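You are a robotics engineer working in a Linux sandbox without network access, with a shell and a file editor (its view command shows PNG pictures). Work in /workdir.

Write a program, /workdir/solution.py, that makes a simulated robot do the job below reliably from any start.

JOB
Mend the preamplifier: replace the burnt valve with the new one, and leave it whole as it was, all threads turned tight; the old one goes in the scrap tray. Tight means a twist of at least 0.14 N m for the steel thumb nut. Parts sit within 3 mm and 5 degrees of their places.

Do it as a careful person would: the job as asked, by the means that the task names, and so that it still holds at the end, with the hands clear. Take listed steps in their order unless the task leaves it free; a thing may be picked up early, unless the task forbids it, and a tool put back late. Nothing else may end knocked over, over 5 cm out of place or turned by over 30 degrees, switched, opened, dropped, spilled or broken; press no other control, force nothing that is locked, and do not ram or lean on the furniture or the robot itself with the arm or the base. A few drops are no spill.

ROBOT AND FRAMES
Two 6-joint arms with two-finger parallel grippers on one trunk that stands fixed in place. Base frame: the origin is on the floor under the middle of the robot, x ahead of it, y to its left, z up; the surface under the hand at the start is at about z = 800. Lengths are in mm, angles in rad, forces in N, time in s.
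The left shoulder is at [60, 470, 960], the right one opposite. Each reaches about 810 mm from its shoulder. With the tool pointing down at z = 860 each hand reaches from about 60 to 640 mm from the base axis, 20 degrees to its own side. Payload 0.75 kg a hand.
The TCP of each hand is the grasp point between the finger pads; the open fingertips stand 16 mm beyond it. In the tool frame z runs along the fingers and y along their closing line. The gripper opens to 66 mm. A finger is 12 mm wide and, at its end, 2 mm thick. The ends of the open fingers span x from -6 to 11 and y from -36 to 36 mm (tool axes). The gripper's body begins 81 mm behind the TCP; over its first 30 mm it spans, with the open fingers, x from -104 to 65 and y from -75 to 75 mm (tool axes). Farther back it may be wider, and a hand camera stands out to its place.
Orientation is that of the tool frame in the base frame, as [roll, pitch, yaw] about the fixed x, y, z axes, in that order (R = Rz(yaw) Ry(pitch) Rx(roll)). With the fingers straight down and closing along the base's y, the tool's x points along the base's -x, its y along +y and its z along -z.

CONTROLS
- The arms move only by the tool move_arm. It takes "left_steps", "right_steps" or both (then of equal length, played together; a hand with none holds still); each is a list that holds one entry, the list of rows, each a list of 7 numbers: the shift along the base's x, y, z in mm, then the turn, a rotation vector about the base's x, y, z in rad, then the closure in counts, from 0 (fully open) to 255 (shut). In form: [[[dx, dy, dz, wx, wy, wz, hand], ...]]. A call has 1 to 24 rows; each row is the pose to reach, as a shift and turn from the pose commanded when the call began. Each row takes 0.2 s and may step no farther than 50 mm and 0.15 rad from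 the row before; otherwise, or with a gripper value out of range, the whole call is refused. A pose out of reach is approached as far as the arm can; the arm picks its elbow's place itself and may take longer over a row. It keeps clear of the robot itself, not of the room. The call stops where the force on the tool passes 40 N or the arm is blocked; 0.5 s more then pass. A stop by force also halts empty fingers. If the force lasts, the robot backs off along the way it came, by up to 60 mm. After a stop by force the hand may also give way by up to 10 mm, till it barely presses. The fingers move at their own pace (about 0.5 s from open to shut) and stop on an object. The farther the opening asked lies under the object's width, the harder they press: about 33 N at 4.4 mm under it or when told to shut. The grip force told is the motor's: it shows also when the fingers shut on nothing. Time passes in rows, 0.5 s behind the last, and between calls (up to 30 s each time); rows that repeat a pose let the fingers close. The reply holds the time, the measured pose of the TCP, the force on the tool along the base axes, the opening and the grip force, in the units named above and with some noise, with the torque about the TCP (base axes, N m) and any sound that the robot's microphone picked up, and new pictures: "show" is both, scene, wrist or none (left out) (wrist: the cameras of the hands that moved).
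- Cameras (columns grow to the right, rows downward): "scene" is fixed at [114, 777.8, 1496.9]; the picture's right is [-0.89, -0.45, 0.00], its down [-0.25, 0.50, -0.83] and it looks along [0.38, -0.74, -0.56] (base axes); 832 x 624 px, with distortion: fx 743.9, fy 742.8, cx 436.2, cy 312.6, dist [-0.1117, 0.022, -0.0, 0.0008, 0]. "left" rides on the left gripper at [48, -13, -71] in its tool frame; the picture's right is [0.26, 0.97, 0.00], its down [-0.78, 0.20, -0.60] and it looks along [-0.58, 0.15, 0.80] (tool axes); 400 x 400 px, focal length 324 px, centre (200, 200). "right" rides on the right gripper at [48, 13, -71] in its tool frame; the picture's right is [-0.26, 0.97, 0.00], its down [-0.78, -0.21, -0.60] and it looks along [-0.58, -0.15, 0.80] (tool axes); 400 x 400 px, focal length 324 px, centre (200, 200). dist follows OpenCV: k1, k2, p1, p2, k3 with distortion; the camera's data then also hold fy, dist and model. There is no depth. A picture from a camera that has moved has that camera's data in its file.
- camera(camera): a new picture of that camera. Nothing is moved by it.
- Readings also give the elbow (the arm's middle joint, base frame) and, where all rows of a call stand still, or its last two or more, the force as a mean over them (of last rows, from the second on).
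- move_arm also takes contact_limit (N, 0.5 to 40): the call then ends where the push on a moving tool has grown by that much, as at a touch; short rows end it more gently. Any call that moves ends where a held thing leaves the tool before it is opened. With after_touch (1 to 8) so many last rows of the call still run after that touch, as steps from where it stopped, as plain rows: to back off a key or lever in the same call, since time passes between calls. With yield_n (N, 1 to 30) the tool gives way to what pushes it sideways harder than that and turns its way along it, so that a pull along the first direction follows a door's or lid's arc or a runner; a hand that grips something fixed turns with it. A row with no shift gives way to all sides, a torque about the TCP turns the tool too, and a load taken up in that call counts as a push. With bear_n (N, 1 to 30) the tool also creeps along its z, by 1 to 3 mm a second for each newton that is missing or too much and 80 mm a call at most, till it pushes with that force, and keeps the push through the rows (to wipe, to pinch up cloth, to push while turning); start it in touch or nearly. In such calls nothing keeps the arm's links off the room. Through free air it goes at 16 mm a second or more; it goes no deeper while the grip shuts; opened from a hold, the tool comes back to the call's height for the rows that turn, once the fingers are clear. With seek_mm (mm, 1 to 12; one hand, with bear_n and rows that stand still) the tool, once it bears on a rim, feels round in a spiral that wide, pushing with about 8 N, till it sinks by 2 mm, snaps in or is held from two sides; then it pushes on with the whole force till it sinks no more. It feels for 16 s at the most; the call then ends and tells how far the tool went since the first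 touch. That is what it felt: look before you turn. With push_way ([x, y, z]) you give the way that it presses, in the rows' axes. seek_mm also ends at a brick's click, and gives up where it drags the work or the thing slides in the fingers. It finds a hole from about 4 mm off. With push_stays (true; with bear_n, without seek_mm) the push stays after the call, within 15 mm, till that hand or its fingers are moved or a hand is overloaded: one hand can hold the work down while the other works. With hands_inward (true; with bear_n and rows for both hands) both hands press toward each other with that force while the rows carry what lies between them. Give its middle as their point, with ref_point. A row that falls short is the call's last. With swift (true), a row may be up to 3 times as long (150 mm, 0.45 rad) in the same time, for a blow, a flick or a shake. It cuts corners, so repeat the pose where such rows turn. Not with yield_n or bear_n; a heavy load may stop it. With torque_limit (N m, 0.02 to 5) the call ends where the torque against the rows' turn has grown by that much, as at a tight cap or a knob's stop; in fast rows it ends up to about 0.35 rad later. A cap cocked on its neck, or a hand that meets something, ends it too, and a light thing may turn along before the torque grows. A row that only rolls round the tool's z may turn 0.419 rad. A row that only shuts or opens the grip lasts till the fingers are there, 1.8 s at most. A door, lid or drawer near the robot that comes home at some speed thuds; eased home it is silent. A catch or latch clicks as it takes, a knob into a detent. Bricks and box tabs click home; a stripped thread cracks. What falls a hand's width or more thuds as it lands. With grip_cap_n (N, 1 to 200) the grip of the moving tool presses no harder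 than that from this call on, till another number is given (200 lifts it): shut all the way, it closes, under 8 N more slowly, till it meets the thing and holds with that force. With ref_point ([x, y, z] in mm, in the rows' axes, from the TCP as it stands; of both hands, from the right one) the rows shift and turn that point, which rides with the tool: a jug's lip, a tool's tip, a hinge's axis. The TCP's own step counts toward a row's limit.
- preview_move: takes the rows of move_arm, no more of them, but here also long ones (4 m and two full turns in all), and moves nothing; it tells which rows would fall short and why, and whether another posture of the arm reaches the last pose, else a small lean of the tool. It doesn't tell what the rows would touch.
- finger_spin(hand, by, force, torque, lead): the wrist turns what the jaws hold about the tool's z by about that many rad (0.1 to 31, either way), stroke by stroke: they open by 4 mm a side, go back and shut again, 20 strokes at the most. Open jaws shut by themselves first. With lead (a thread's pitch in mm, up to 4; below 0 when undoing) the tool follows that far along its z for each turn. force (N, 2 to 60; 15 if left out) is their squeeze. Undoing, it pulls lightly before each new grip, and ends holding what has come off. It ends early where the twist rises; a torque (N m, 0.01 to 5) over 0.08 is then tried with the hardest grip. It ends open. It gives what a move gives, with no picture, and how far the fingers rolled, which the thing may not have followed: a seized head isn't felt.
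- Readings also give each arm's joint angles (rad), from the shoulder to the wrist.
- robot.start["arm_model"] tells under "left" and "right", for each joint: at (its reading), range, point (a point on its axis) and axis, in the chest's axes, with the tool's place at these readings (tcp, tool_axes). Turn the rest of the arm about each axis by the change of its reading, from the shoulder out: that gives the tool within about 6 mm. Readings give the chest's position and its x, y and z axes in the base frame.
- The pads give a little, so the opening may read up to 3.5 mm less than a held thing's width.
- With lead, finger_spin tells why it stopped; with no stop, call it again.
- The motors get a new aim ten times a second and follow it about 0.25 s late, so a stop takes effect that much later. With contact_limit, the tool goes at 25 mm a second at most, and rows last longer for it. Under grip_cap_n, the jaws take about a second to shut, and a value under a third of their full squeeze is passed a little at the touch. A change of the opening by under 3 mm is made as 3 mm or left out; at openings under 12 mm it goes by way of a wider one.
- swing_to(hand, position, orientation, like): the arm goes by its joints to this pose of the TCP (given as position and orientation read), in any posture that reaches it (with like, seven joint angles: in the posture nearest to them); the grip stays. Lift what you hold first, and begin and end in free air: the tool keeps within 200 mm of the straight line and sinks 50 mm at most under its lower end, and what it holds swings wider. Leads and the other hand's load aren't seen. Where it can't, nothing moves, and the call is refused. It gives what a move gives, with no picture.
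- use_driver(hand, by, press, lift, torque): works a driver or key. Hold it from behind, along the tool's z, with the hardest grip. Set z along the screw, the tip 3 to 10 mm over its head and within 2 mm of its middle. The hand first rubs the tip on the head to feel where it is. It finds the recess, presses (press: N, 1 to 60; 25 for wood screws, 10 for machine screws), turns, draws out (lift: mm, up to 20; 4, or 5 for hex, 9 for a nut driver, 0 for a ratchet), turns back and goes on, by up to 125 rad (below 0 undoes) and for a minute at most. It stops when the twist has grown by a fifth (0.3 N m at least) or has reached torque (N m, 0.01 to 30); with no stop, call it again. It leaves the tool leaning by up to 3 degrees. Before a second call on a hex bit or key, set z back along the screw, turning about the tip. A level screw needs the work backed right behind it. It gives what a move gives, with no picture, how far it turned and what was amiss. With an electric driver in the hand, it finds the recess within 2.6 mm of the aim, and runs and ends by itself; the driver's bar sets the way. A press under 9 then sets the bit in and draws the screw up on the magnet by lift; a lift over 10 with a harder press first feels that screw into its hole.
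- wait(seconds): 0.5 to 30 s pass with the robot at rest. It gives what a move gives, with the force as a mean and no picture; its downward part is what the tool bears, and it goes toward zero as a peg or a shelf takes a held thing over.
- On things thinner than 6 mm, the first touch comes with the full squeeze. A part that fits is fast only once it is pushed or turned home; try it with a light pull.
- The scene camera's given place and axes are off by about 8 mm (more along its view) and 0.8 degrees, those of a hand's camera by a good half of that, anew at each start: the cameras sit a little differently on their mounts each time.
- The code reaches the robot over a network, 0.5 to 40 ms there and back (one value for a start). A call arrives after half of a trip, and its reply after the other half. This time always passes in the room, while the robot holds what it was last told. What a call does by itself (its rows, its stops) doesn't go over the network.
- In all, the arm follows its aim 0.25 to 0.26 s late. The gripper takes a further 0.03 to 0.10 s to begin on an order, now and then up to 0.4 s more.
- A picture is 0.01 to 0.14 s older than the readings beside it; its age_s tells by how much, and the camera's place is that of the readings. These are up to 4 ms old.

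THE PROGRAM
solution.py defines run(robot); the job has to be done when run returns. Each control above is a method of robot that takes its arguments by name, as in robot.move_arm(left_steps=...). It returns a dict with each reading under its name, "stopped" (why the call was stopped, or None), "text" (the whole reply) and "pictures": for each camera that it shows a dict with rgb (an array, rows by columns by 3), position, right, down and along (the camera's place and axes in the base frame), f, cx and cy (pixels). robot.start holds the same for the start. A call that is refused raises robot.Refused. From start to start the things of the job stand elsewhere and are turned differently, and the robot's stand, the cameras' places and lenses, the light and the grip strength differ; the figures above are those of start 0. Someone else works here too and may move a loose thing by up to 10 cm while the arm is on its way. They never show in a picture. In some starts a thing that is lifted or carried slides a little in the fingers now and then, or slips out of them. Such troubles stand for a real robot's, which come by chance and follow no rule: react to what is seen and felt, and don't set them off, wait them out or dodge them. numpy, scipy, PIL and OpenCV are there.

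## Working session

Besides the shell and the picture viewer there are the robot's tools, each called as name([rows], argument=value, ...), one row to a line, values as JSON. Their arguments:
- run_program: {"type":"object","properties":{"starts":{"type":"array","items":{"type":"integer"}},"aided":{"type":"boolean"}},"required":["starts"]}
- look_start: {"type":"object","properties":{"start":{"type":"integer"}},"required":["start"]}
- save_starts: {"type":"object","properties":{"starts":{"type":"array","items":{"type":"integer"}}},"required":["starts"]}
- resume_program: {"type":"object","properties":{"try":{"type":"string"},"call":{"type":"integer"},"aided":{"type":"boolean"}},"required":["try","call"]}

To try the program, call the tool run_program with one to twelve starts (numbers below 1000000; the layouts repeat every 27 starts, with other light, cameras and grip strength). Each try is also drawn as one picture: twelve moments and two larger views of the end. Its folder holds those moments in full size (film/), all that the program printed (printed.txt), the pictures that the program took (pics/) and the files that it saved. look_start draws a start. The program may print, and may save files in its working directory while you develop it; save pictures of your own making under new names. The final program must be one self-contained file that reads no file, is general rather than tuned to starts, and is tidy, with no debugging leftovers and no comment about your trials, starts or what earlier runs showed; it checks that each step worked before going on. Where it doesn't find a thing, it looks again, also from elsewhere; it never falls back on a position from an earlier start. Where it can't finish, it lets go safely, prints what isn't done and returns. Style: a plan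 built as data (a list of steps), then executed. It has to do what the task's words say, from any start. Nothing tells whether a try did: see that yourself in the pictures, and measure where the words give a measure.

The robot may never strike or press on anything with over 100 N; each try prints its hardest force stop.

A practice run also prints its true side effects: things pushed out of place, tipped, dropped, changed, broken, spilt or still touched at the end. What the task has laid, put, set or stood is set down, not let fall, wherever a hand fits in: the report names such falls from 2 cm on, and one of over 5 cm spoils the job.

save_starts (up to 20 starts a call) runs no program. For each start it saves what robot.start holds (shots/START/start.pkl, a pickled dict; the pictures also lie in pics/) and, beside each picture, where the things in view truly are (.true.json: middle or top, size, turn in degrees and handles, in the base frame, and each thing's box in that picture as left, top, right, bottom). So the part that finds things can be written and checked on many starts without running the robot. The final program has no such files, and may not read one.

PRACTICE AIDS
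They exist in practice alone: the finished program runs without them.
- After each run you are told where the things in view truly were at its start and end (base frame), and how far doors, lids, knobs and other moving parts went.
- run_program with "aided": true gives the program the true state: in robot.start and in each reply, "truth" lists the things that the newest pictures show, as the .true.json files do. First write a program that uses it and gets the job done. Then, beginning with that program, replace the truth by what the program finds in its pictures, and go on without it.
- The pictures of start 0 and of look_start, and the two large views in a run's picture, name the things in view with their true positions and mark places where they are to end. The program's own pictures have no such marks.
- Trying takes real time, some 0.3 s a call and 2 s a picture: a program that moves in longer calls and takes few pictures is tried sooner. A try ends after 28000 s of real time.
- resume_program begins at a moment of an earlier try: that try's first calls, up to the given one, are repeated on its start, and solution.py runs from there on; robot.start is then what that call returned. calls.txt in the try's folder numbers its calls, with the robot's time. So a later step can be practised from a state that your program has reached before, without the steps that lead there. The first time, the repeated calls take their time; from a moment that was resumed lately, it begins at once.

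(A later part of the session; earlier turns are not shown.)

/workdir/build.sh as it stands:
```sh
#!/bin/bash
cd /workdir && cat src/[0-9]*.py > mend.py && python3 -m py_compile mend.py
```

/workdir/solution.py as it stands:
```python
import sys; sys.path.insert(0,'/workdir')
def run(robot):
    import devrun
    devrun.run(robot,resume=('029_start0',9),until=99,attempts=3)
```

```bash
cd /workdir && cat src/50_job.py
```

```text
# ---------------------------------------------------------------- the job

YAWS = np.arange(-180, 180, 15) * DEG
TILTS = np.array([0, 2, 4, 6, 8, 10, 13, 16, 20, 25]) * DEG
LAY_TILT = 42 * DEG
SPOTS = [(-100, 190), (-100, 250), (-100, 310), (-105, 10), (-105, -35), (-105, 130), (-100, -110)]
GUARD_SPOTS = [(20, 250), (45, 255)]
RELAY_SPOTS = [(-100, -110), (-100, -145), (-105, -45), (-105, -10)]
# Offsets to try on a seat; wider across the pads, where a part can slide, than along their closing line.
SEARCH = [np.sqrt(k) * np.array([0.95 * np.cos(2.4 * k), 0.5 * np.sin(2.4 * k)]) for k in range(18)]
THREAD, LEAD = 4.8, 0.8 / (2 * np.pi)   # a nut's travel, and its rise per rad
TIGHT = 0.28    # N m as read; the reading may be 0.1 too high


def holding(kind, tilt=0.0):
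    """A part's pose in the tool frame when it stands upright and the hand is tilted."""
    return PINCH @ DOWNWARD @ pose(rotation=turned((0, tilt, 0))) @ upright(z=-kind.pinch)


def outline_points(thing):
    return np.vstack([thing.shape.edges_from(np.array([50, 0, 150.0]))[::3, :3], (0, 0, 0), (0, 0, thing.kind.height)])


class Job:
    def __init__(self, robot):
        self.left, self.right = self.arms = [Arm(robot, "left"), Arm(robot, "right")]
        self.things = things_of_the_job()
        self.busy = list(self.arms)     # arms that are not at rest

    # Keeping clear.

    def clearances(self, points, besides=None):
        """How near the points come to the board and to each solid on it."""
        gaps = [thing.shape.gaps(moved(inv(thing.place), points)) for thing in self.things.values()
                if thing is not besides and thing.state not in ("held", "scrapped")]
        return np.concatenate(gaps + [[points[:, 2].min() - BOARD]])

    def best_pose(self, arm, thing, places, hold):
        """Of these places for the thing, the one with most room for the hand; None if none will do."""
        hand, choices = hand_points(thing.kind.opening), []
        for place in places:
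            tool = place @ inv(hold)
            if arm.reaches(raised(tool, thing.kind.draw / 2)):
                gaps = self.clearances(moved(tool, hand), thing)
                cost = (np.maximum(14 - gaps, 0) ** 2).sum() + 8 * arm.joints_for(tool)[5] ** 2
                if gaps.min() > 1:
                    choices.append((cost, place))
        return min(choices, key=lambda choice: choice[0])[1] if choices else None

    def best_turn(self, arm, thing, place, hold):
        """The place, turned as suits the hand if the thing is round. Threads need the wrist mid-range."""
        if not thing.kind.round:
            return self.best_pose(arm, thing, [place], hold)
        threading = thing.kind.fixing == "thread" and norm(place[:3, 3] - thing.seat[:3, 3]) < 10
        yaws = [arm.bearing(place[:3, 3])] if threading else YAWS
        return self.best_pose(arm, thing, [upright(*place[:3, 3], yaw) for yaw in yaws], hold)

    def choose_grip(self, thing, places, arms=None, tilts=TILTS):
        """An arm and a hold that serve at all these places, the hand as upright as can be."""
        for tilt in tilts:
            for arm in arms or self.arms:
                hold = holding(thing.kind, tilt)
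                if all(self.best_turn(arm, thing, place, hold) is not None for place in places):
                    return arm, hold
        return None, None

    def travel(self, arm, goal, opening=None):
        """Up, across and down to the goal, no higher than it takes to clear everything."""
        for other in self.busy:
            if other is not arm:
                self.rest(other)
        self.busy = [arm]
        self.cross(arm, goal, opening)

    def cross(self, arm, goal, opening=None):
        start, points = arm.tool(), hand_points(66)
        if norm(between(goal, start)[:2]) < 8 and norm(between(goal, start)[3:]) < 0.2:
            return arm.go(goal, opening)
        if arm.held:
            points = np.vstack([points, moved(arm.hold, outline_points(arm.held))])
        for height in np.arange(min(start[2, 3], goal[2, 3], 1130), 1140, 12):
            over = [raised(tool, max(height - tool[2, 3], 0)) for tool in (start, goal)]
            path = arm.line(*over)
            if self.clearances(np.vstack([moved(arm.tool(joints), points) for joints in path])).min() > 20:
                break
        if height > start[2, 3] + 3:
            up = arm.line(start, over[0])
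            path = up + up[-1:] + path
        if height > goal[2, 3] + 3:
            path = path + path[-1:] + arm.line(over[1], goal)
        return arm.follow(path, opening)

    def rest(self, arm):
        self.cross(arm, arm.base @ upright(300, 440 * arm.sign, 1130) @ DOWNWARD)

    # Finding things.

    def assembly(self):
        shape = Shape()
        for thing in self.things.values():
            if thing.state == "mounted":
                shape.include(thing.shape, thing.place)
        return shape

    def viewpoint(self, arm, target, distance, yaw):
        """A pose from which the target is seen in a part of the picture that the hand leaves free."""
        in_view = moved(arm.mount, distance * np.array((-0.34, -0.35, 1) if arm.held else (0, -0.3, 1)))
        return arm.within_reach(upright(*target, yaw) @ DOWNWARD @ pose(-in_view), np.array(target, float))

    def look(self, arm, wide=False):
        """Take a picture and correct the arm by what it shows of the amplifier."""
        view = arm.picture()
        fingers = view.hidden.copy()
        if arm.held:
            view.hide(arm.mount, moved(arm.hold, outline_points(arm.held)), 8)
        shape = self.assembly()
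        in_view = Outline(view, shape, arm.camera()).count
        if (wide or in_view > 60) and not arm.sight(view, shape, wide) and (wide or in_view > 200):
            arm.loosen(4, 1.5 * DEG)
            if not arm.sight(view, shape, wide=True):
                raise Mishap("the amplifier is not where it was")
        view.hidden = fingers
        return view

    def find_amplifier(self, arm):
        """Search from high up, at one station after another, until the amplifier is recognised."""
        for station in (None, (280, 200), (280, 0), (380, 300), (380, 100), (200, 350)):
            if station:
                arm.go(arm.base @ upright(*station, 1130) @ DOWNWARD)
            view = arm.picture()
            for place in blue_patches(view, inv(arm.base) @ arm.camera()):
                before, arm.base = arm.base, inv(place)
                if arm.sight(view, self.assembly(), wide=True):
                    return
                arm.base = before
        raise Mishap("the amplifier is nowhere to be seen")

    def survey(self, arm):
        """See anew where the amplifier is; if it has moved, the loose things have stayed behind."""
        self.travel(arm, self.viewpoint(arm, (10, 40 * min(arm.sign, 0), 880), 260, arm.bearing(np.zeros(3)) / 3))
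        before = arm.base
        arm.loosen(3, DEG)
        try:
            self.look(arm, wide=True)
        except Mishap:
            arm.loosen(15, 3 * DEG)
            self.find_amplifier(arm)
        shift = arm.base @ inv(before)
        for thing in self.things.values():
            if thing.state in ("loose", "lost"):
                thing.place = upright(*(shift @ thing.place)[:2, 3], thing.place[2, 3], heading((shift @ thing.place)[:, 0]))
        for other in self.arms:
            if other is not arm:
                other.base = shift @ other.base
                other.loosen(1.5, 0.5 * DEG)

    def find_tray(self, arm):
        tray = self.things.get("tray")
        targets = [tuple(tray.place[:2, 3])] if tray else []
        targets += [(0, -230), (-60, -300), (80, -220), (0, -380), (-80, -150)]
        for _ in range(8):
            target = (*targets.pop(0), BOARD + 20)
            self.travel(arm, self.viewpoint(arm, target, 300, arm.bearing(target) / 2))
            place, whole = red_tray(self.look(arm), arm.camera())
            if whole:
                self.things["tray"] = Thing("tray", tray_shape(), place)
                return self.things["tray"]
            if place is not None and norm(place[:2, 3] - target[:2]) > 20:
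                targets.insert(0, tuple(place[:2, 3]))
            if not targets:
                break
        raise Mishap("the scrap tray is nowhere to be seen")

    def spot(self, arm, view, thing, span=24):
        """Correct a loose thing's place by the view; False if it is not seen about there."""
        sigmas = (8, 8, 1.5, 0.3 * DEG, 0.3 * DEG, (0.1 if thing.kind.round else 5) * DEG)
        fit = fit_thing(view, thing.shape, arm.camera(), thing.place, sigmas, span)
        if fit.support > 0.35:
            thing.place = upright(*fit.frame[:3, 3], heading(fit.frame[:, 0]))
        return fit.support > 0.35

    def check_hold(self, arm, view):
        """See that the held thing is still there, and whether it has slid between the fingers."""
        thing = arm.held
        if not arm.grips(thing):
            raise Mishap(f"the {thing.name} is no longer in the hand")
        pinch = upright(z=thing.kind.pinch)
        view.hidden[:] = 0      # the thing stands in front of the fingers
        fit = fit_slide(view, Shape().include(thing.shape, inv(pinch)), arm.mount, arm.hold @ pinch)
        if fit.support > 0.42:
            arm.hold = fit.frame @ inv(pinch)

    # Handling.

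    def take(self, arm, thing, hold):
        """Come down round the thing with open fingers, looking twice on the way."""
        kind, planned = thing.kind, thing.place
        yaw = heading(self.best_turn(arm, thing, thing.place, hold)[:, 0])

        def grip_pose():
            return (upright(*thing.place[:3, 3], yaw) if kind.round else thing.place) @ inv(hold)

        clear = kind.height - kind.pinch + 14
        for rise, opening in ((clear + 35, 66), (clear, kind.opening)):
            self.travel(arm, raised(grip_pose(), rise), opening)
            view = self.look(arm)
            if thing.state == "loose" and not self.spot(arm, view, thing):
                thing.state = "lost"
                raise Mishap(f"the {thing.name} is not where it was")
        if norm(between(thing.place, planned)[:3]) > 15:
            raise Mishap(f"the {thing.name} has been moved")
        arm.trim(raised(grip_pose(), clear), tolerance=1.2, tries=2)
        arm.go(raised(grip_pose(), 3))
        arm.trim(grip_pose(), tolerance=0.5 if kind.fixing == "plug" else 0.7,
                 yaw_tolerance=(3 if kind.round else 0.5) * DEG)
        arm.relax()

    def shut(self, arm, thing):
        """Grip the thing, and note how it lies in the hand."""
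        arm.grip(0)
        if not arm.grips(thing):
            raise Mishap(f"the fingers missed the {thing.name}")
        hold = inv(arm.tool()) @ upright(*thing.place[:3, 3], heading(-arm.tool()[:, 0]))
        x, _, z = moved(hold, (0, 0, thing.kind.pinch))     # the pads centre it and set it square
        swing = turned((0, -np.arctan2(hold[0, 2], -hold[2, 2]), 0))
        arm.hold = pose((x, 0, z), swing) @ DOWNWARD @ upright(z=-thing.kind.pinch)

    def lift(self, arm, thing):
        arm.held, thing.state = thing, "held"
        now = arm.tool() @ arm.hold
        arm.go(raised(arm.tool(), max(thing.place[2, 3] + thing.kind.draw + 10 - now[2, 3], 10)))
        if not arm.grips(thing):
            raise Mishap(f"the {thing.name} did not come along")

    def release(self, arm, thing, place, state):
        """Open the fingers without a jerk and rise clear of the thing."""
        arm.relax()
        arm.grip(thing.kind.opening)
        arm.held, thing.place, thing.state = None, place, state
        arm.go(raised(arm.tool(), thing.kind.height - thing.kind.pinch + 20))

    def free_spot(self, arm, thing, spots):
        """The first of the spots on the board where the held thing and the hand have room."""
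        for spot in spots:
            place = upright(*spot, BOARD, heading(thing.seat[:, 0]))
            if self.clearances(moved(place, outline_points(thing)), thing)[:-1].min() > 22:
                place = self.best_turn(arm, thing, place, arm.hold)
                if place is not None:
                    return place
        raise Mishap(f"there is no room for the {thing.name}")

    def set_down(self, arm, thing, spots):
        place = self.free_spot(arm, thing, spots)
        self.travel(arm, raised(place, 16) @ inv(arm.hold))
        self.check_hold(arm, self.look(arm))
        arm.go(raised(place, 5) @ inv(arm.hold))
        arm.trim(raised(place, 4) @ inv(arm.hold), arm.hold, tolerance=1, tries=2)
        arm.go(raised(place, -3) @ inv(arm.hold))
        x, y = (arm.tool() @ arm.hold)[:2, 3]
        self.release(arm, thing, upright(x, y, BOARD, heading(place[:, 0])), "loose")
        if not self.spot(arm, self.look(arm), thing):
            thing.state = "lost"
            raise Mishap(f"the {thing.name} does not stand where it was put")

    @staticmethod
    def swing_of(hold):
        """Half a stroke on a nut; a hand that has to lean makes shorter ones."""
        return np.pi / 2 if (inv(PINCH) @ hold)[2, 2] < -np.cos(5 * DEG) else np.pi / 3

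    def regrip(self, arm, nut, hold, angle, with_look):
        """Open, turn the wrist to that angle and centre the pads on the nut."""
        stopped = arm.roll(angle - arm.sign * arm.joints[5], NUT.opening)
        if stopped:
            raise Mishap(stopped)
        if with_look:
            arm.loosen(0.7, 0.2 * DEG)
            self.look(arm)
        square = upright(*nut.place[:3, 3], arm.bearing(nut.place[:3, 3])) @ inv(hold)
        goal = square @ PINCH @ upright(yaw=-angle) @ inv(PINCH)
        arm.trim(goal, tolerance=1.1, yaw_tolerance=1, tries=6)
        if norm(between(goal @ PINCH, arm.tool() @ PINCH)[:3]) > 3.5:
            raise Mishap(f"the fingers do not get round the {nut.name}")

    def work_nut(self, arm, nut, angle, **options):
        """Grip the nut and turn it; returns whether the twist stopped the turn."""
        before = arm.joints[5]
        stopped = arm.roll(angle, 0, arm.slack_aim() + arm.pulling(-3), **options)  # else the pads climb
        if stopped and "torque" not in stopped:
            raise Mishap(stopped)
        if not arm.grips(nut):
            raise Mishap(f"the fingers lost the {nut.name}")
        rise = nut.place[2, 3] - nut.seat[2, 3] + arm.sign * (arm.joints[5] - before) * LEAD
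        nut.place = raised(nut.seat, np.clip(rise, 0, THREAD))
        return bool(stopped)

    def unscrew(self, arm, nut, hold):
        """Stroke by stroke, until a light pull lifts the nut off its stud."""
        swing = self.swing_of(hold)
        for stroke in range(int(12 * np.pi / swing)):
            self.regrip(arm, nut, hold, -swing, stroke % 4 == 2)
            self.work_nut(arm, nut, 2 * swing)
            if nut.place[2, 3] > nut.seat[2, 3] + THREAD - 0.1:
                self.shut(arm, nut)
                if self.comes_up(arm):
                    return
        raise Mishap(f"the {nut.name} does not come off")

    def comes_up(self, arm):
        """Whether what is gripped follows a light pull."""
        slack, height = arm.slack_aim(), arm.tool()[2, 3]
        for force in range(8, 20, 2):
            arm.pull(slack, force)
            if arm.lifting() > 9.5:
                break
            if arm.tool()[2, 3] > height + 7:
                return True
        arm.pull(slack, 0)
        return False

    def unplug(self, arm, thing):
        """Pull straight up, harder and harder, until the part comes out of its socket."""
        slack, height = arm.slack_aim(), arm.tool()[2, 3]
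        for force in range(8, 44, 2):
            arm.pull(slack, force)
            if arm.heard("pop") or arm.tool()[2, 3] > height + 8 and arm.lifting() < 9:
                return
        arm.pull(slack, 0)
        raise Mishap(f"the {thing.name} does not come out")

    def remove(self, arm, thing, hold):
        """Take a part off the amplifier, or a loose one off the board."""
        fixing = thing.kind.fixing if thing.state == "mounted" else None
        self.take(arm, thing, hold)
        if fixing == "thread":
            self.unscrew(arm, thing, hold)
        else:
            self.shut(arm, thing)
        if fixing == "plug":
            self.unplug(arm, thing)
        for other in self.arms if fixing else ():
            other.loosen(1, 0.4 * DEG)
        self.lift(arm, thing)

    def hover(self, arm, thing):
        """Bring the held part just over the mouth of its seat; returns the seat, turned to suit the hand."""
        kind, seat = thing.kind, self.best_turn(arm, thing, thing.seat, arm.hold)
        if seat is None:
            raise Mishap(f"the {thing.name} sits badly in the hand")
        for rise in (45, 16):
            self.travel(arm, raised(seat, kind.draw + rise) @ inv(arm.hold))
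            self.check_hold(arm, self.look(arm))
        if kind.draw > kind.mouth + 10:
            arm.trim(raised(seat, kind.draw + 8) @ inv(arm.hold), arm.hold)
        arm.go(raised(seat, kind.mouth + 7) @ inv(arm.hold))
        return seat

    def touch(self, arm, thing, mouth):
        """Set the held part down there with a light push; returns how far above it it rests."""
        arm.trim(mouth @ inv(arm.hold), arm.hold, 0.55, 4, (3 if thing.kind.round else 0.3) * DEG, 6)
        arm.land(self.height_over(arm, mouth) + 2)
        for _ in range(3):
            height = self.height_over(arm, mouth)
            arm.pull(arm.slack_aim(), -9)
            if self.height_over(arm, mouth) > height - 1.5:
                break
        return self.height_over(arm, mouth)

    def enter(self, arm, thing):
        """Touch down on the seat, further and further from its middle, until the part sinks in."""
        kind, mouth = thing.kind, raised(self.hover(arm, thing), thing.kind.mouth)
        if kind.rim:    # the camera tells distance poorly, so feel how high the rim is
            error = self.touch(arm, thing, mouth @ pose((0, kind.rim, 0)))
            if abs(error) > 8:
                raise Mishap(f"the {thing.name} does not meet its seat")
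            arm.hold = inv(arm.tool()) @ raised(arm.tool() @ arm.hold, -error)
            arm.go(raised(mouth @ pose((0, kind.rim, 0)), 6) @ inv(arm.hold))
        for x, y in SEARCH:
            if self.touch(arm, thing, mouth @ pose((x, y, 0))) < -kind.sink:
                return
            arm.go(raised(mouth @ pose((x, y, 0)), 6) @ inv(arm.hold))
        raise Mishap(f"the {thing.name} does not go onto its seat")

    @staticmethod
    def height_over(arm, place):
        return (arm.tool() @ arm.hold)[2, 3] - place[2, 3]

    def push_home(self, arm, forces, travel):
        """Push straight down, harder and harder; True once a snap is heard."""
        slack, height = arm.slack_aim(), arm.tool()[2, 3]
        for force in forces:
            if arm.heard("snap") or arm.tool()[2, 3] < height - travel:
                break
            arm.pull(slack, -force)
        return arm.heard("snap")

    def press_on_top(self, thing):
        """Press a part home with the fingertips; they bear more that way than the pads' friction does."""
        arm, hold = self.choose_grip(thing, [thing.place])
        place = self.best_turn(arm, thing, thing.place, hold)
        touch = raised(place, thing.kind.crown - thing.kind.pinch + 7) @ inv(hold)
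        self.travel(arm, raised(touch, 25), 0.63 * thing.kind.width)
        self.look(arm)
        arm.go(raised(touch, 8))
        arm.trim(touch, above=4)
        arm.land(arm.tool()[2, 3] - touch[2, 3] + 2)
        snapped = self.push_home(arm, range(10, 40, 3), 10)
        arm.relax()
        arm.go(raised(touch, 30))
        return snapped

    def settle(self, arm, thing, height):
        """Let a part down on its studs, to that height over its seat."""
        for _ in range(4):
            if self.height_over(arm, thing.seat) > height + 1:
                arm.pull(arm.slack_aim(), -9)
        if self.height_over(arm, thing.seat) > height + 2.5:
            raise Mishap(f"the {thing.name} catches on the way down")

    def screw_down(self, arm, nut, hold):
        """Run the nut down with a grip too light to strip the thread, until the twist rises."""
        swing = self.swing_of(hold)
        for stroke in range(int(12 * np.pi / swing)):
            self.regrip(arm, nut, hold, swing, stroke % 4 == 2)
            if self.work_nut(arm, nut, -2 * swing, torque_limit=0.14, grip_cap_n=20) or arm.twist() > 0.2:
                return
        raise Mishap(f"the {nut.name} does not run down its thread")

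    def tighten(self, arm, nut, hold):
        """Take a fresh grip and turn by small steps until the nut resists enough, twice in a row."""
        self.regrip(arm, nut, hold, 0, True)
        arm.send([arm.slack_aim() + arm.pulling(-3)], 0, grip_cap_n=200)
        twists = [0]
        while abs(arm.joints[5]) < 1 and arm.grips(nut) and len(twists) < 60:
            arm.roll(-COMPLIANCE[5] * np.clip(TIGHT + 0.05 - twists[-1], 0.01, 0.3), 0)
            twists.append(arm.twist())
            if min(twists[-2:]) > TIGHT:
                return
        raise Mishap(f"the {nut.name} does not get tight")

    # The steps of the plan. Each starts from the state that things are in, so it can be repeated.

    def find_work(self, amplifier):
        for arm in self.arms:
            arm.fit_mount()
        self.right.go(self.right.base @ upright(300, -440, 1130) @ DOWNWARD)
        self.busy = [self.left]
        self.find_amplifier(self.left)
        for distance, yaw in ((270, 10), (210, -70), (200, 60)):
            self.travel(self.left, self.viewpoint(self.left, (10, 0, 880), distance, yaw * DEG))
            self.look(self.left, wide=True)
        self.right.base = self.left.base
        for distance, yaw in ((300, 20), (240, 80)):
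            self.travel(self.right, self.viewpoint(self.right, (0, -50, 880), distance, yaw * DEG))
            self.look(self.right, wide=True)
        self.find_tray(self.right)

    def holder_of(self, thing):
        return next((arm for arm in self.arms if arm.held is thing), None)

    def fetch(self, thing, goals, arms=None):
        """Have the thing in a hand that can also take it to the goals; returns that arm."""
        arm = self.holder_of(thing)
        if thing.state == "lost":
            raise Mishap(f"the {thing.name} is nowhere to be seen")
        if arm is None:
            arm, hold = self.choose_grip(thing, [thing.place, *goals], arms)
            if arm is None:
                raise Mishap(f"no hand can get at the {thing.name}")
            self.remove(arm, thing, hold)
        return arm

    def take_off(self, part):
        if part.state != "loose":
            self.set_down(self.fetch(part, []), part, GUARD_SPOTS if part.kind is GUARD else SPOTS)

    def scrap(self, valve):
        if valve.state == "mounted" or self.left.held is valve:
            arm = self.fetch(valve, [])
            if arm is self.left:
                self.set_down(arm, valve, RELAY_SPOTS)
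        arm = self.fetch(valve, [], [self.right])
        tray = self.find_tray(arm)
        places = [upright(*tray.place[:2, 3], BOARD + 9, yaw) @ pose(rotation=turned((0, tilt, 0)))
                  for yaw in YAWS for tilt in (-LAY_TILT, LAY_TILT)]
        places = [pose((*-22 * unit(place[:2, 2]), 0)) @ place for place in places]
        place = self.best_pose(arm, valve, places, arm.hold)
        if place is None:
            raise Mishap("the hand has no room over the tray")
        self.travel(arm, raised(place, 35) @ inv(arm.hold))
        arm.go(place @ inv(arm.hold))
        self.release(arm, valve, place, "scrapped")
        self.find_tray(arm)

    def put_on(self, part):
        fixing = part.kind.fixing
        if part.state != "mounted":
            arm = self.fetch(part, [part.seat])
            self.enter(arm, part)
            if fixing == "plug":
                snapped = self.push_home(arm, range(10, 24, 2), self.height_over(arm, part.seat) + 2)
            else:
                self.settle(arm, part, THREAD if fixing == "thread" else 0)
            hold, arm.held, part.state = arm.hold, None, "mounted"
            part.place = raised(part.seat, THREAD if fixing == "thread" else 0)
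            if fixing == "thread":
                self.work_nut(arm, part, -self.swing_of(hold))
        else:
            arm, hold = self.choose_grip(part, [part.place])
            self.take(arm, part, hold)
        if fixing == "thread":
            self.screw_down(arm, part, hold)
            self.tighten(arm, part, hold)
        self.release(arm, part, part.seat, "mounted")
        if fixing == "plug" and not snapped and not self.press_on_top(part):
            raise Mishap(f"the {part.name} does not snap in")
        for other in self.arms:
            other.loosen(1, 0.4 * DEG)

    def inspect(self, amplifier):
        self.travel(self.left, self.viewpoint(self.left, (0, 0, 900), 230, 0))
        self.look(self.left)
        self.rest(self.left)

    # When something goes wrong.

    def back_off(self, arm):
        """Let go of anything that is not being carried, and rise clear of the work."""
        arm.relax()
        if arm.held and not arm.grips(arm.held):
            arm.held.state, arm.held = "lost", None
        if not arm.held:
            arm.send([arm.aim], min(max(arm.opening, arm.width + 12), 66), grip_cap_n=200)
        arm.go(raised(arm.tool(), np.clip(1030 - arm.tool()[2, 3], 0, 80)))

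    def attempt(self, action, name):
        """Carry out one step of the plan, beginning it anew after a mishap."""
        for count in range(ATTEMPTS):
            try:
                if count and "tray" in self.things:
                    self.back_off(self.busy[0])
                    self.survey(self.busy[0])
                getattr(self, action)(self.things[name])
                return True
            except Mishap as mishap:
                print(f"{action} {name}: {mishap}")
        return False

    def give_up(self):
        """Set down whatever is carried and get the hands clear."""
        for arm in self.busy:
            try:
                self.back_off(arm)
                if arm.held:
                    self.set_down(arm, arm.held, GUARD_SPOTS if arm.held.kind is GUARD else SPOTS + RELAY_SPOTS)
                self.rest(arm)
            except Mishap as mishap:
                print(f"Could not tidy up: {mishap}")


def run(robot):
    job = Job(robot)
    for index, (action, name) in enumerate(PLAN):
        if not job.attempt(action, name):
            job.give_up()
            print("Not done:", ", ".join(f"{action} {name}" for action, name in PLAN[index:]))
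            return
    print("The preamplifier is mended.")
```

```bash
cd /workdir && cat devrun.py && cat dev_solution.py && cat ed.py; cat ba.py | head -80
```

```text
"""Dev harness: traces the job, saves overlays and per-step states."""
import sys,pickle,os,time,traceback
import numpy as np,cv2
import mend as M
np.set_printoptions(precision=1,suppress=True,linewidth=220)
def six(d): return np.round(d*[1,1,1,57.3,57.3,57.3],1)
class Proxy:
    def __init__(s,robot,n=0): s._r=robot; s.n=n; s.start=robot.start; s.Refused=robot.Refused; s.last=robot.start; s.truth={}; s.pics=0
    def __getattr__(s,k):
        f=getattr(s._r,k)
        def g(**kw):
            s.n+=1; r=f(**kw); s.last={**s.last,**{k:v for k,v in r.items() if k!='pictures' or v}}
            if 'truth' in r and r.get('pictures'): s.truth=r['truth']
            for l in r['text'].split('\n'):
                if l.startswith(('heard','stopped')): log('   !',l[:170])
            return r
        return g
LOG=open('trace.txt','w'); P=None; JOB=None; LAST=[]
def log(*a):
    print(f"{P.n if P else 0:4d} {P.last['time_s'] if P else 0:5.0f}",*a,file=LOG,flush=True)
def overlay(view,shape,cam,tag):
    im=cv2.resize((255*(np.clip(np.exp(view.tone)-25,0,255)[...,::-1]/255.)**.65).astype(np.uint8),None,fx=2,fy=2,interpolation=cv2.INTER_CUBIC)
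    o=M.Outline(view,shape,cam)
    if o.count:
        off,w=o.offsets(2)
        for p,d,ww in zip(o.pixels,off,w): cv2.circle(im,tuple(np.round(p*32-8).astype(int)),16,(0,255,0) if ww>0 and abs(d)<1 else (0,0,255),-1,cv2.LINE_AA,4)
    os.makedirs('ov',exist_ok=True); cv2.imwrite(f'ov/{P.n:04d}_{tag}.jpg',im,[1,85])
def tr(name):
    """True pose of the named thing relative to the chassis' socket (aided runs)."""
    T=P.truth if isinstance(P.truth,list) else P.truth.get('things',[])
    key={'left nut':'steel thumb nut','right nut':'steel thumb nut','guard':'valve guard','can':'screening can','tray':'scrap tray'}.get(name,name)
    return [(t['centre'],t['yaw'],t['tilt']) for t in T if t['name']==key and 'centre' in t]
def held_error(arm):
    """True middle of the held thing less its estimate, in the amplifier's frame; and its true tilt."""
    T=tr(arm.held.name); C=tr('tall valve')
    if not T: return None
    if len(C)==2: ORIGIN[:]=[M.upright(*np.mean([c[0][:2] for c in C],0),0,np.radians(C[0][1]+90))]
    if not ORIGIN: return None
    k=arm.held.kind; est=M.moved(arm.tool()@arm.hold,(0,0,{14:7,17:8,60:30,53:26.5}[k.height]))
    t=min(T,key=lambda t:M.norm(M.moved(M.inv(ORIGIN[0]),t[0])-est)); return M.moved(M.inv(ORIGIN[0]),t[0])-est,t[2]
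ORIGIN=[]
def wrap(cls,name,after):
    f=getattr(cls,name)
    def g(*a,**k):
        pre=after(None,a,k,True); r=f(*a,**k); after(r,a,k,False,pre); return r
    setattr(cls,name,g)
def hooks():
    def sight(r,a,k,first,pre=None):
        if first: return a[0].tool()
        r=LAST[0]; log('  sight',a[0].side,round(r.support,2),r.count,six(M.between(a[0].tool(),pre)),'at',a[0].tool()[:3,3]); overlay(a[1],a[2],r.frame,'amp')
        pickle.dump(dict(n=P.n,side=a[0].side,cam=a[0].camera(),fit=r,hidden=np.packbits(a[1].hidden),pic=P.last['pictures'][a[0].side],mounted=[t.name for t in JOB.things.values() if t.state=='mounted']),open(f'ov/{P.n:04d}.amp','wb'))
    wrap(M.Arm,'sight',sight)
    def camera(r,a,k,first,pre=None):
        if not first: LAST[:]=[r]
    wrap(M,'fit_camera',camera)
    def slide(r,a,k,first,pre=None):
        if first: return
        arm=JOB.busy[0]; foot=M.upright(z=-arm.held.kind.pinch)
        log('  slide',f'{r.support:.2f} {six(M.between(M.inv(a[3])@r.frame@foot,foot))}','err',held_error(arm)); overlay(a[0],a[1],M.inv(r.frame)@a[2],'slide')
        pickle.dump(dict(n=P.n,mount=a[2],guess=a[3],name=arm.held.name,width=float(arm.width),pic=P.last['pictures'][arm.side],hidden=np.packbits(a[0].hidden),truth=P.truth,tool=arm.tool()),open(f'ov/{P.n:04d}.slide','wb'))
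    wrap(M,'fit_slide',slide)
    def thing(r,a,k,first,pre=None):
        if first: return
        d=M.between(M.inv(a[3])@r.frame,np.eye(4)); log('  thing',round(r.support,2),r.count,six(d)); overlay(a[0],a[1],M.inv(r.frame)@a[2],'thing')
        pickle.dump((P.n,a[2],a[3],r.frame,JOB.busy[0].side,float(JOB.busy[0].width),JOB.busy[0].mount,JOB.busy[0].held is not None,len(a[1].edges),P.last['pictures'],P.truth),open(f'ov/{P.n:04d}.pkl','wb'))
    wrap(M,'fit_thing',thing)
    def trim(r,a,k,first,pre=None):
        pt=a[2] if len(a)>2 else M.PINCH; e=six(M.between(a[0].tool()@pt,a[1]@pt))
        if first: return e,P.n
        if P.n>pre[1] and k.get('yaw_tolerance')!=1: log('  trim',pre[0],'->',e,P.n-pre[1],r)
    wrap(M.Arm,'trim',trim)
    def follow(r,a,k,first,pre=None):
        if first: return a[0].aim.copy(),a[0].joints.copy()
        arm=a[0]; pickle.dump(dict(n=P.n,side=arm.side,path=np.array(a[1]),aim0=pre[0],q0=pre[1],aim=arm.aim,q=arm.joints,load=arm.load(),held=arm.held and arm.held.name),open('follow.pkl','ab'))
    wrap(M.Arm,'follow',follow)
    def send(r,a,k,first,pre=None):
        if first: return a[0].aim.copy(),a[0].joints.copy()
        arm=a[0]; pickle.dump(dict(n=P.n,side=arm.side,aims=np.array(a[1]),aim0=pre[0],q0=pre[1],aim=arm.aim,q=arm.joints,load=arm.load(),stop=r,width=float(arm.width),t=P.last['time_s']),open('send.pkl','ab'))
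    wrap(M.Arm,'send',send)
    def pull(r,a,k,first,pre=None):
        if not first: log('  pull',a[2],(a[0].tool()@M.PINCH)[:3,3],a[0].force,a[0].width,'lifting',round(a[0].lifting(),1))
    wrap(M.Arm,'pull',pull)
    def roll(r,a,k,first,pre=None):
        if not first and a[2]==0: log('  roll',round(a[1],3),'STOP' if r else '',(a[0].tool()@M.PINCH)[:3,3],a[0].force,'twist',round(a[0].twist(),2),a[0].width,'q6',round(a[0].joints[5],3))
    wrap(M.Arm,'roll',roll)
    def land(r,a,k,first,pre=None):
        if not first: log('  land',round(a[1],1),six(M.between(a[0].tool()@a[0].hold,a[0].held.seat))[:3] if a[0].held else '',a[0].force)
    wrap(M.Arm,'land',land)
    def touch(r,a,k,first,pre=None):
        if not first: log('  touch',round(r,1),six(M.between(M.inv(a[3])@a[1].tool()@a[1].hold,np.eye(4))),'seat',(a[1].tool()@a[1].hold)[:2,3]-a[2].seat[:2,3])
    wrap(M.Job,'touch',touch)
    def mount(r,a,k,first,pre=None):
        if first: return a[0].mount
        log('  mount',six(M.between(a[0].mount,pre)))
    wrap(M.Arm,'fit_mount',mount)
    for n in 'take shut lift release set_down unscrew unplug hover enter settle screw_down tighten'.split():
        def step(r,a,k,first,pre=None,n=n):
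            arm,t=a[1],a[2]
            if not first: log(' ',n,t.name,arm.side,'pinch',(arm.tool()@M.PINCH)[:3,3],'yaw',round(M.heading(-arm.tool()[:,0])*57.3),'tilt',round(np.degrees(np.arccos(-(arm.tool()@M.PINCH)[2,2]))),arm.force,arm.width,tr(t.name) if n in('set_down','take') else '')
        wrap(M.Job,n,step)
    def tray(r,a,k,first,pre=None):
        if not first: log('  tray',r[1],None if r[0] is None else (r[0][:3,3],round(M.heading(r[0][:,0])*57.3)),tr('tray'))
    wrap(M,'red_tray',tray)
    init=M.Mishap.__init__
    def mishap(s,*a): init(s,*a); log('MISHAP',*a)
    M.Mishap.__init__=mishap
def save(job,index):
    for a in job.arms: a.robot=None
    keep=[a.reply for a in job.arms]
    for a in job.arms: a.reply={'text':'','stopped':None}
    pickle.dump((P.n,index,job),open(f'state_{index}.pkl','wb'))
    for a,k in zip(job.arms,keep): a.robot=P; a.reply=k
def run(robot,resume=None,until=99,script=None,attempts=3):
    global P,JOB
    hooks(); index=0
    if resume:
        n,index,job=pickle.load(open(f'/workdir/runs/{resume[0]}/state_{resume[1]}.pkl','rb')); P=Proxy(robot,n)
        for a in job.arms:
            a.robot=P
            if not hasattr(a,'extra_sag'): a.extra_sag,a.aim_doubt,a.friction=np.zeros(6),M.spread([1]*3,[.003]*3,[0.003]*6),np.full((2,6),.85)
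        for t in job.things.values():
            if t.kind: t.kind=M.things_of_the_job()[t.name].kind; t.shape=t.kind.shape
        job.things['amplifier'].shape=M.chassis_shape()
    else: P=Proxy(robot); job=M.Job(P)
    JOB=job; M.ATTEMPTS=attempts; t0=time.time()
    try:
        if script: script(job); index=until=-1
        for i in range(index,min(until,len(M.PLAN))):
            save(job,i); log('STEP',i,*M.PLAN[i])
            if not job.attempt(*M.PLAN[i]):
                print('NOT DONE',M.PLAN[i]); job.give_up(); break
        else: save(job,99); print('DONE')
    except Exception: print(traceback.format_exc()[-200:]); log(traceback.format_exc())
    print('calls',P.n,'time',P.last['time_s'],'real',round(time.time()-t0))
import sys; sys.path.insert(0,'/workdir')
def run(robot):
    import devrun
    devrun.run(robot,attempts=2)
def sub(p,a,b):
    import glob
    p=glob.glob(f'/workdir/src/{p}*.py')[0] if p.isdigit() else p
    s=open(p).read(); assert s.count(a)==1,(p,a,s.count(a)); open(p,'w').write(s.replace(a,b))
def block(p,start,end,new):
    """Replace from the line holding `start` up to (not including) `end`."""
    import glob
    p=glob.glob(f'/workdir/src/{p}*.py')[0]; s=open(p).read(); assert s.count(start)==1,(start,s.count(start))
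    i=s.index(start); j=s.index(end,i+len(start)) if end else len(s); open(p,'w').write(s[:i]+new+s[j:])
import numpy as np,cv2
from mend import *
def adjust(views,make,p0,sig,camsig=(.4,.4,.4,.002,.002,.002),reaches=(4,3,3,2,2,2,1.5),quiet=False):
    """views: (View, camera in shape frame). make(p)->Shape with a fixed number of edges."""
    names=list(p0); p=np.array([p0[k] for k in names],float); s=np.array([sig.get(k,sig['*']) for k in names]); cams=[c.copy() for v,c in views]; n=len(p)
    mk=lambda q:make(dict(zip(names,q)))
    for reach in reaches:
        H=np.diag(1/s**2); g=(np.array([p0[k] for k in names])-p)/s**2; keep=[]; sup=[]
        sh=mk(p); shs=[mk(p+.01*e) for e in np.eye(n)]
        for (v,c0),c in zip(views,cams):
            o=Outline(v,sh,c)
            if o.count<8: keep.append(None); continue
            E=sh.edges_from(c[:3,3])[:,:3]; idx=np.array([np.argmin(norm(E-q,axis=1)) for q in o.points])
            off,w=o.offsets(reach); A=o.sensitivity()
            B=np.stack([((v.project(c,t.edges_from(c[:3,3])[idx,:3])-o.pixels)*o.normals).sum(1)/.01 for t in shs],1)
            tr=w/(1+(off/(.4*reach))**2)**2; P=np.diag(1/np.array(camsig)**2); 
            AA=A.T@(tr[:,None]*A)+P; AB=A.T@(tr[:,None]*B); ga=A.T@(tr*off)-P@between(c,c0)
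            H+=B.T@(tr[:,None]*B)-AB.T@solve(AA,AB); g+=B.T@(tr*off)-AB.T@solve(AA,ga); keep.append((AA,AB,ga)); sup.append(np.mean(w*(abs(off)<1)))
        d=solve(H,g); p=p+d
        cams=[c if k is None else nudged(c,solve(k[0],k[2]-k[1]@d)) for c,k in zip(cams,keep)]
    sd=np.sqrt(np.diag(inv(H)))
    if not quiet: print({k:(round(float(a),2),round(float(b),2)) for k,a,b in zip(names,p,sd)}); print('support',np.round(sup,2))
    return dict(zip(names,p)),cams
def draw(v,sh,c,centre,r,size=320):
    im=(255*(np.clip(np.exp(v.tone)-25,0,255)[...,::-1]/255.)**.75).astype(np.uint8); q=v.project(c,np.array(centre,float)).astype(int)
    im=cv2.copyMakeBorder(im,200,200,200,200,0); im=cv2.resize(im[q[1]+200-r:q[1]+200+r,q[0]+200-r:q[0]+200+r],(size,size),interpolation=cv2.INTER_LANCZOS4)
    o=Outline(v,sh,c)
    if o.count:
        off,w=o.offsets(2)
        for p,d,ww in zip(o.pixels,off,w): cv2.circle(im,tuple(np.round((p-q+r)*size/2/r*16-8).astype(int)),18,(0,255,0) if ww>0 and abs(d)<1 else (0,0,255),-1,cv2.LINE_AA,4)
    return im
def sheet(ims,cols,out='v/a.png'):
    while len(ims)%cols: ims.append(ims[0]*0)
    cv2.imwrite(out,np.vstack([np.hstack(ims[i:i+cols]) for i in range(0,len(ims),cols)]))
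```

```bash
cd /workdir && ./build.sh && cp dev_solution.py solution.py
```

```text
(no output)
```

run_program(starts=[18,3,24,13], aided=true)

```text
start 18: the program ran to its end; ended at 612 s after 392 calls; force stops 0; side effects: none; picture: runs/037_start18/film.png
truly, at the start (base frame, mm): valve guard middle [390.0, 15.0, 933.0], turned -90.0 degrees; tall valve middle [390.0, 65.0, 898.0], turned -90.0 degrees; tall valve middle [390.0, -35.0, 898.0], turned -90.0 degrees; new valve middle [310.0, -195.0, 846.0], turned 90.0 degrees; screening can middle [390.0, 15.0, 891.0], turned -90.0 degrees; steel thumb nut middle [390.0, 105.0, 949.0], turned -90.0 degrees; steel thumb nut middle [390.0, -75.0, 949.0], turned -90.0 degrees; burnt valve middle [390.0, 15.0, 889.0], turned -90.0 degrees; scrap tray top [413.0, -198.0, 819.0], turned 71.0 degrees; preamplifier chassis middle [414.0, 15.0, 884.0], turned -90.0 degrees; repair board middle [380.0, 45.0, 813.0], turned -90.0 degrees; scrap tray middle [413.0, -198.0, 828.0], turned 71.0 degrees; preamplifier leaflet middle [644.0, 172.0, 933.0], turned -89.0 degrees
truly, at the end (base frame, mm): valve guard middle [410.0, 261.0, 823.0], turned -90.0 degrees; tall valve middle [392.0, 65.0, 898.0], turned -91.0 degrees; tall valve middle [391.0, -35.0, 898.0], turned -91.0 degrees; new valve middle [392.0, 14.0, 889.0], turned 105.0 degrees; screening can middle [391.0, 15.0, 891.0], turned -94.0 degrees; steel thumb nut middle [291.0, 203.0, 822.0], turned 142.0 degrees; steel thumb nut middle [288.0, 26.0, 822.0], turned 111.0 degrees; burnt valve middle [397.0, -200.0, 829.0], turned 109.0 degrees; scrap tray top [413.0, -198.0, 819.0], turned 71.0 degrees; map sheet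 middle [350.0, -680.0, 800.0], its own corners [[455.0, -531.0, 800.0], [245.0, -531.0, 800.0], [245.0, -828.0, 800.0], [455.0, -828.0, 800.0]], 100% lying open; scrap tray middle [413.0, -198.0, 828.0], turned 71.0 degrees; loan card middle [580.0, 450.0, 801.0], turned -180.0 degrees; booklet middle [600.0, -410.0, 803.0], turned -97.0 degrees; booklet middle [600.0, -410.0, 801.0], turned -86.0 degrees
put_on guard: stopped in row 7 (left hand): the held thing left the tool; the commanded pose is now the measured one
put_on guard: the guard is nowhere to be seen
NOT DONE ('put_on', 'guard')
calls 392 time 611.5 real 847

start 3: the program ran to its end; ended at 55 s after 40 calls; force stops 0; side effects: none; picture: runs/037_start3/film.png
truly, at the start (base frame, mm): valve guard middle [440.0, 215.0, 933.0], turned -90.0 degrees; tall valve middle [440.0, 265.0, 898.0], turned -90.0 degrees; tall valve middle [440.0, 165.0, 898.0], turned -90.0 degrees; new valve middle [360.0, 5.0, 846.0], turned 90.0 degrees; screening can middle [440.0, 215.0, 891.0], turned -90.0 degrees; steel thumb nut middle [440.0, 305.0, 949.0], turned -90.0 degrees; steel thumb nut middle [440.0, 125.0, 949.0], turned -90.0 degrees; scrap tray top [469.0, -9.0, 819.0], turned -19.0 degrees; preamplifier chassis middle [464.0, 215.0, 884.0], turned -90.0 degrees; repair board middle [430.0, 245.0, 813.0], turned -90.0 degrees; map sheet middle [400.0, -480.0, 800.0], its own corners [[505.0, -331.0, 800.0], [295.0, -331.0, 800.0], [295.0, -628.0, 800.0], [505.0, -628.0, 800.0]], 100% lying open
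truly, at the end (base frame, mm): valve guard middle [440.0, 215.0, 933.0], turned -90.0 degrees; tall valve middle [440.0, 265.0, 898.0], turned -90.0 degrees; tall valve middle [440.0, 165.0, 898.0], turned -90.0 degrees; new valve middle [360.0, 5.0, 846.0], turned 90.0 degrees; screening can middle [440.0, 215.0, 891.0], turned -90.0 degrees; steel thumb nut middle [440.0, 305.0, 949.0], turned -90.0 degrees; steel thumb nut middle [440.0, 125.0, 949.0], turned -90.0 degrees; burnt valve middle [440.0, 215.0, 889.0], turned -90.0 degrees; scrap tray top [469.0, -9.0, 819.0], turned -19.0 degrees; map sheet middle [400.0, -480.0, 800.0], its own corners [[505.0, -331.0, 800.0], [295.0, -331.0, 800.0], [295.0, -628.0, 800.0], [505.0, -628.0, 800.0]], 100% lying open; repair board middle [430.0, 245.0, 813.0], turned -90.0 degrees; preamplifier chassis middle [464.0, 215.0, 884.0], turned -90.0 degrees
find_work amplifier: the amplifier is not where it was
find_work amplifier: the amplifier is not where it was
NOT DONE ('find_work', 'amplifier')
calls 40 time 54.9 real 75

start 24: the program ran to its end; ended at 183 s after 103 calls; force stops 0; side effects: none; picture: runs/037_start24/film.png
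truly, at the start (base frame, mm): valve guard middle [490.0, 215.0, 933.0], turned -90.0 degrees; tall valve middle [490.0, 265.0, 898.0], turned -90.0 degrees; tall valve middle [490.0, 165.0, 898.0], turned -90.0 degrees; new valve middle [410.0, 5.0, 846.0], turned 90.0 degrees; screening can middle [490.0, 215.0, 891.0], turned -90.0 degrees; steel thumb nut middle [490.0, 305.0, 949.0], turned -90.0 degrees; steel thumb nut middle [490.0, 125.0, 949.0], turned -90.0 degrees; scrap tray top [404.0, -85.0, 819.0], turned -28.0 degrees; preamplifier chassis middle [514.0, 215.0, 884.0], turned -90.0 degrees; repair board middle [480.0, 245.0, 813.0], turned -90.0 degrees; map sheet middle [450.0, -480.0, 800.0], its own corners [[555.0, -331.0, 800.0], [345.0, -331.0, 800.0], [345.0, -628.0, 800.0], [555.0, -628.0, 800.0]], 100% lying open; scrap tray middle [404.0, -85.0, 828.0], turned -28.0 degrees
truly, at the end (base frame, mm): valve guard middle [489.0, 216.0, 933.0], turned -89.0 degrees; tall valve middle [488.0, 266.0, 898.0], turned -89.0 degrees; tall valve middle [490.0, 166.0, 898.0], turned -89.0 degrees; screening can middle [489.0, 216.0, 891.0], turned -89.0 degrees; steel thumb nut middle [448.0, 355.0, 822.0], turned 50.0 degrees; steel thumb nut middle [490.0, 126.0, 949.0], turned -89.0 degrees; burnt valve middle [489.0, 216.0, 889.0], turned -89.0 degrees; map sheet middle [450.0, -480.0, 800.0], its own corners [[555.0, -331.0, 800.0], [345.0, -331.0, 800.0], [345.0, -628.0, 800.0], [555.0, -628.0, 800.0]], 100% lying open; repair board middle [480.0, 245.0, 813.0], turned -90.0 degrees; preamplifier chassis middle [514.0, 216.0, 884.0], turned -89.0 degrees
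take_off left nut: stopped in row 14 (left hand): the held thing left the tool; the commanded pose is now the measured one
take_off left nut: the left nut is nowhere to be seen
NOT DONE ('take_off', 'left nut')
calls 103 time 182.8 real 249

start 13: the program ran to its end; ended at 1158 s after 798 calls; force stops 0; side effects: none; picture: runs/037_start13/film.png
truly, at the start (base frame, mm): valve guard middle [490.0, 165.0, 933.0], turned -90.0 degrees; tall valve middle [490.0, 215.0, 898.0], turned -90.0 degrees; tall valve middle [490.0, 115.0, 898.0], turned -90.0 degrees; new valve middle [410.0, -45.0, 846.0], turned 90.0 degrees; screening can middle [490.0, 165.0, 891.0], turned -90.0 degrees; steel thumb nut middle [490.0, 255.0, 949.0], turned -90.0 degrees; steel thumb nut middle [490.0, 75.0, 949.0], turned -90.0 degrees; scrap tray top [504.0, -68.0, 819.0], turned 81.0 degrees; preamplifier chassis middle [514.0, 165.0, 884.0], turned -90.0 degrees; repair board middle [480.0, 195.0, 813.0], turned -90.0 degrees; scrap tray middle [504.0, -68.0, 828.0], turned 81.0 degrees; preamplifier leaflet middle [739.0, 309.0, 933.0], turned -90.0 degrees
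truly, at the end (base frame, mm): valve guard middle [482.0, 166.0, 933.0], turned -89.0 degrees; tall valve middle [482.0, 216.0, 898.0], turned -89.0 degrees; tall valve middle [483.0, 116.0, 898.0], turned -89.0 degrees; new valve middle [482.0, 166.0, 889.0], turned 64.0 degrees; screening can middle [482.0, 166.0, 891.0], turned -90.0 degrees; steel thumb nut middle [481.0, 256.0, 949.0], turned -21.0 degrees; steel thumb nut middle [484.0, 76.0, 949.0], turned -72.0 degrees; map sheet middle [450.0, -530.0, 800.0], its own corners [[555.0, -381.0, 800.0], [345.0, -381.0, 800.0], [345.0, -678.0, 800.0], [555.0, -678.0, 800.0]], 100% lying open; repair board middle [480.0, 195.0, 813.0], turned -90.0 degrees
put_on left nut: the fingers lost the left nut
put_on right nut: the fingers do not get round the right nut
DONE
calls 798 time 1158.1 real 1645
```

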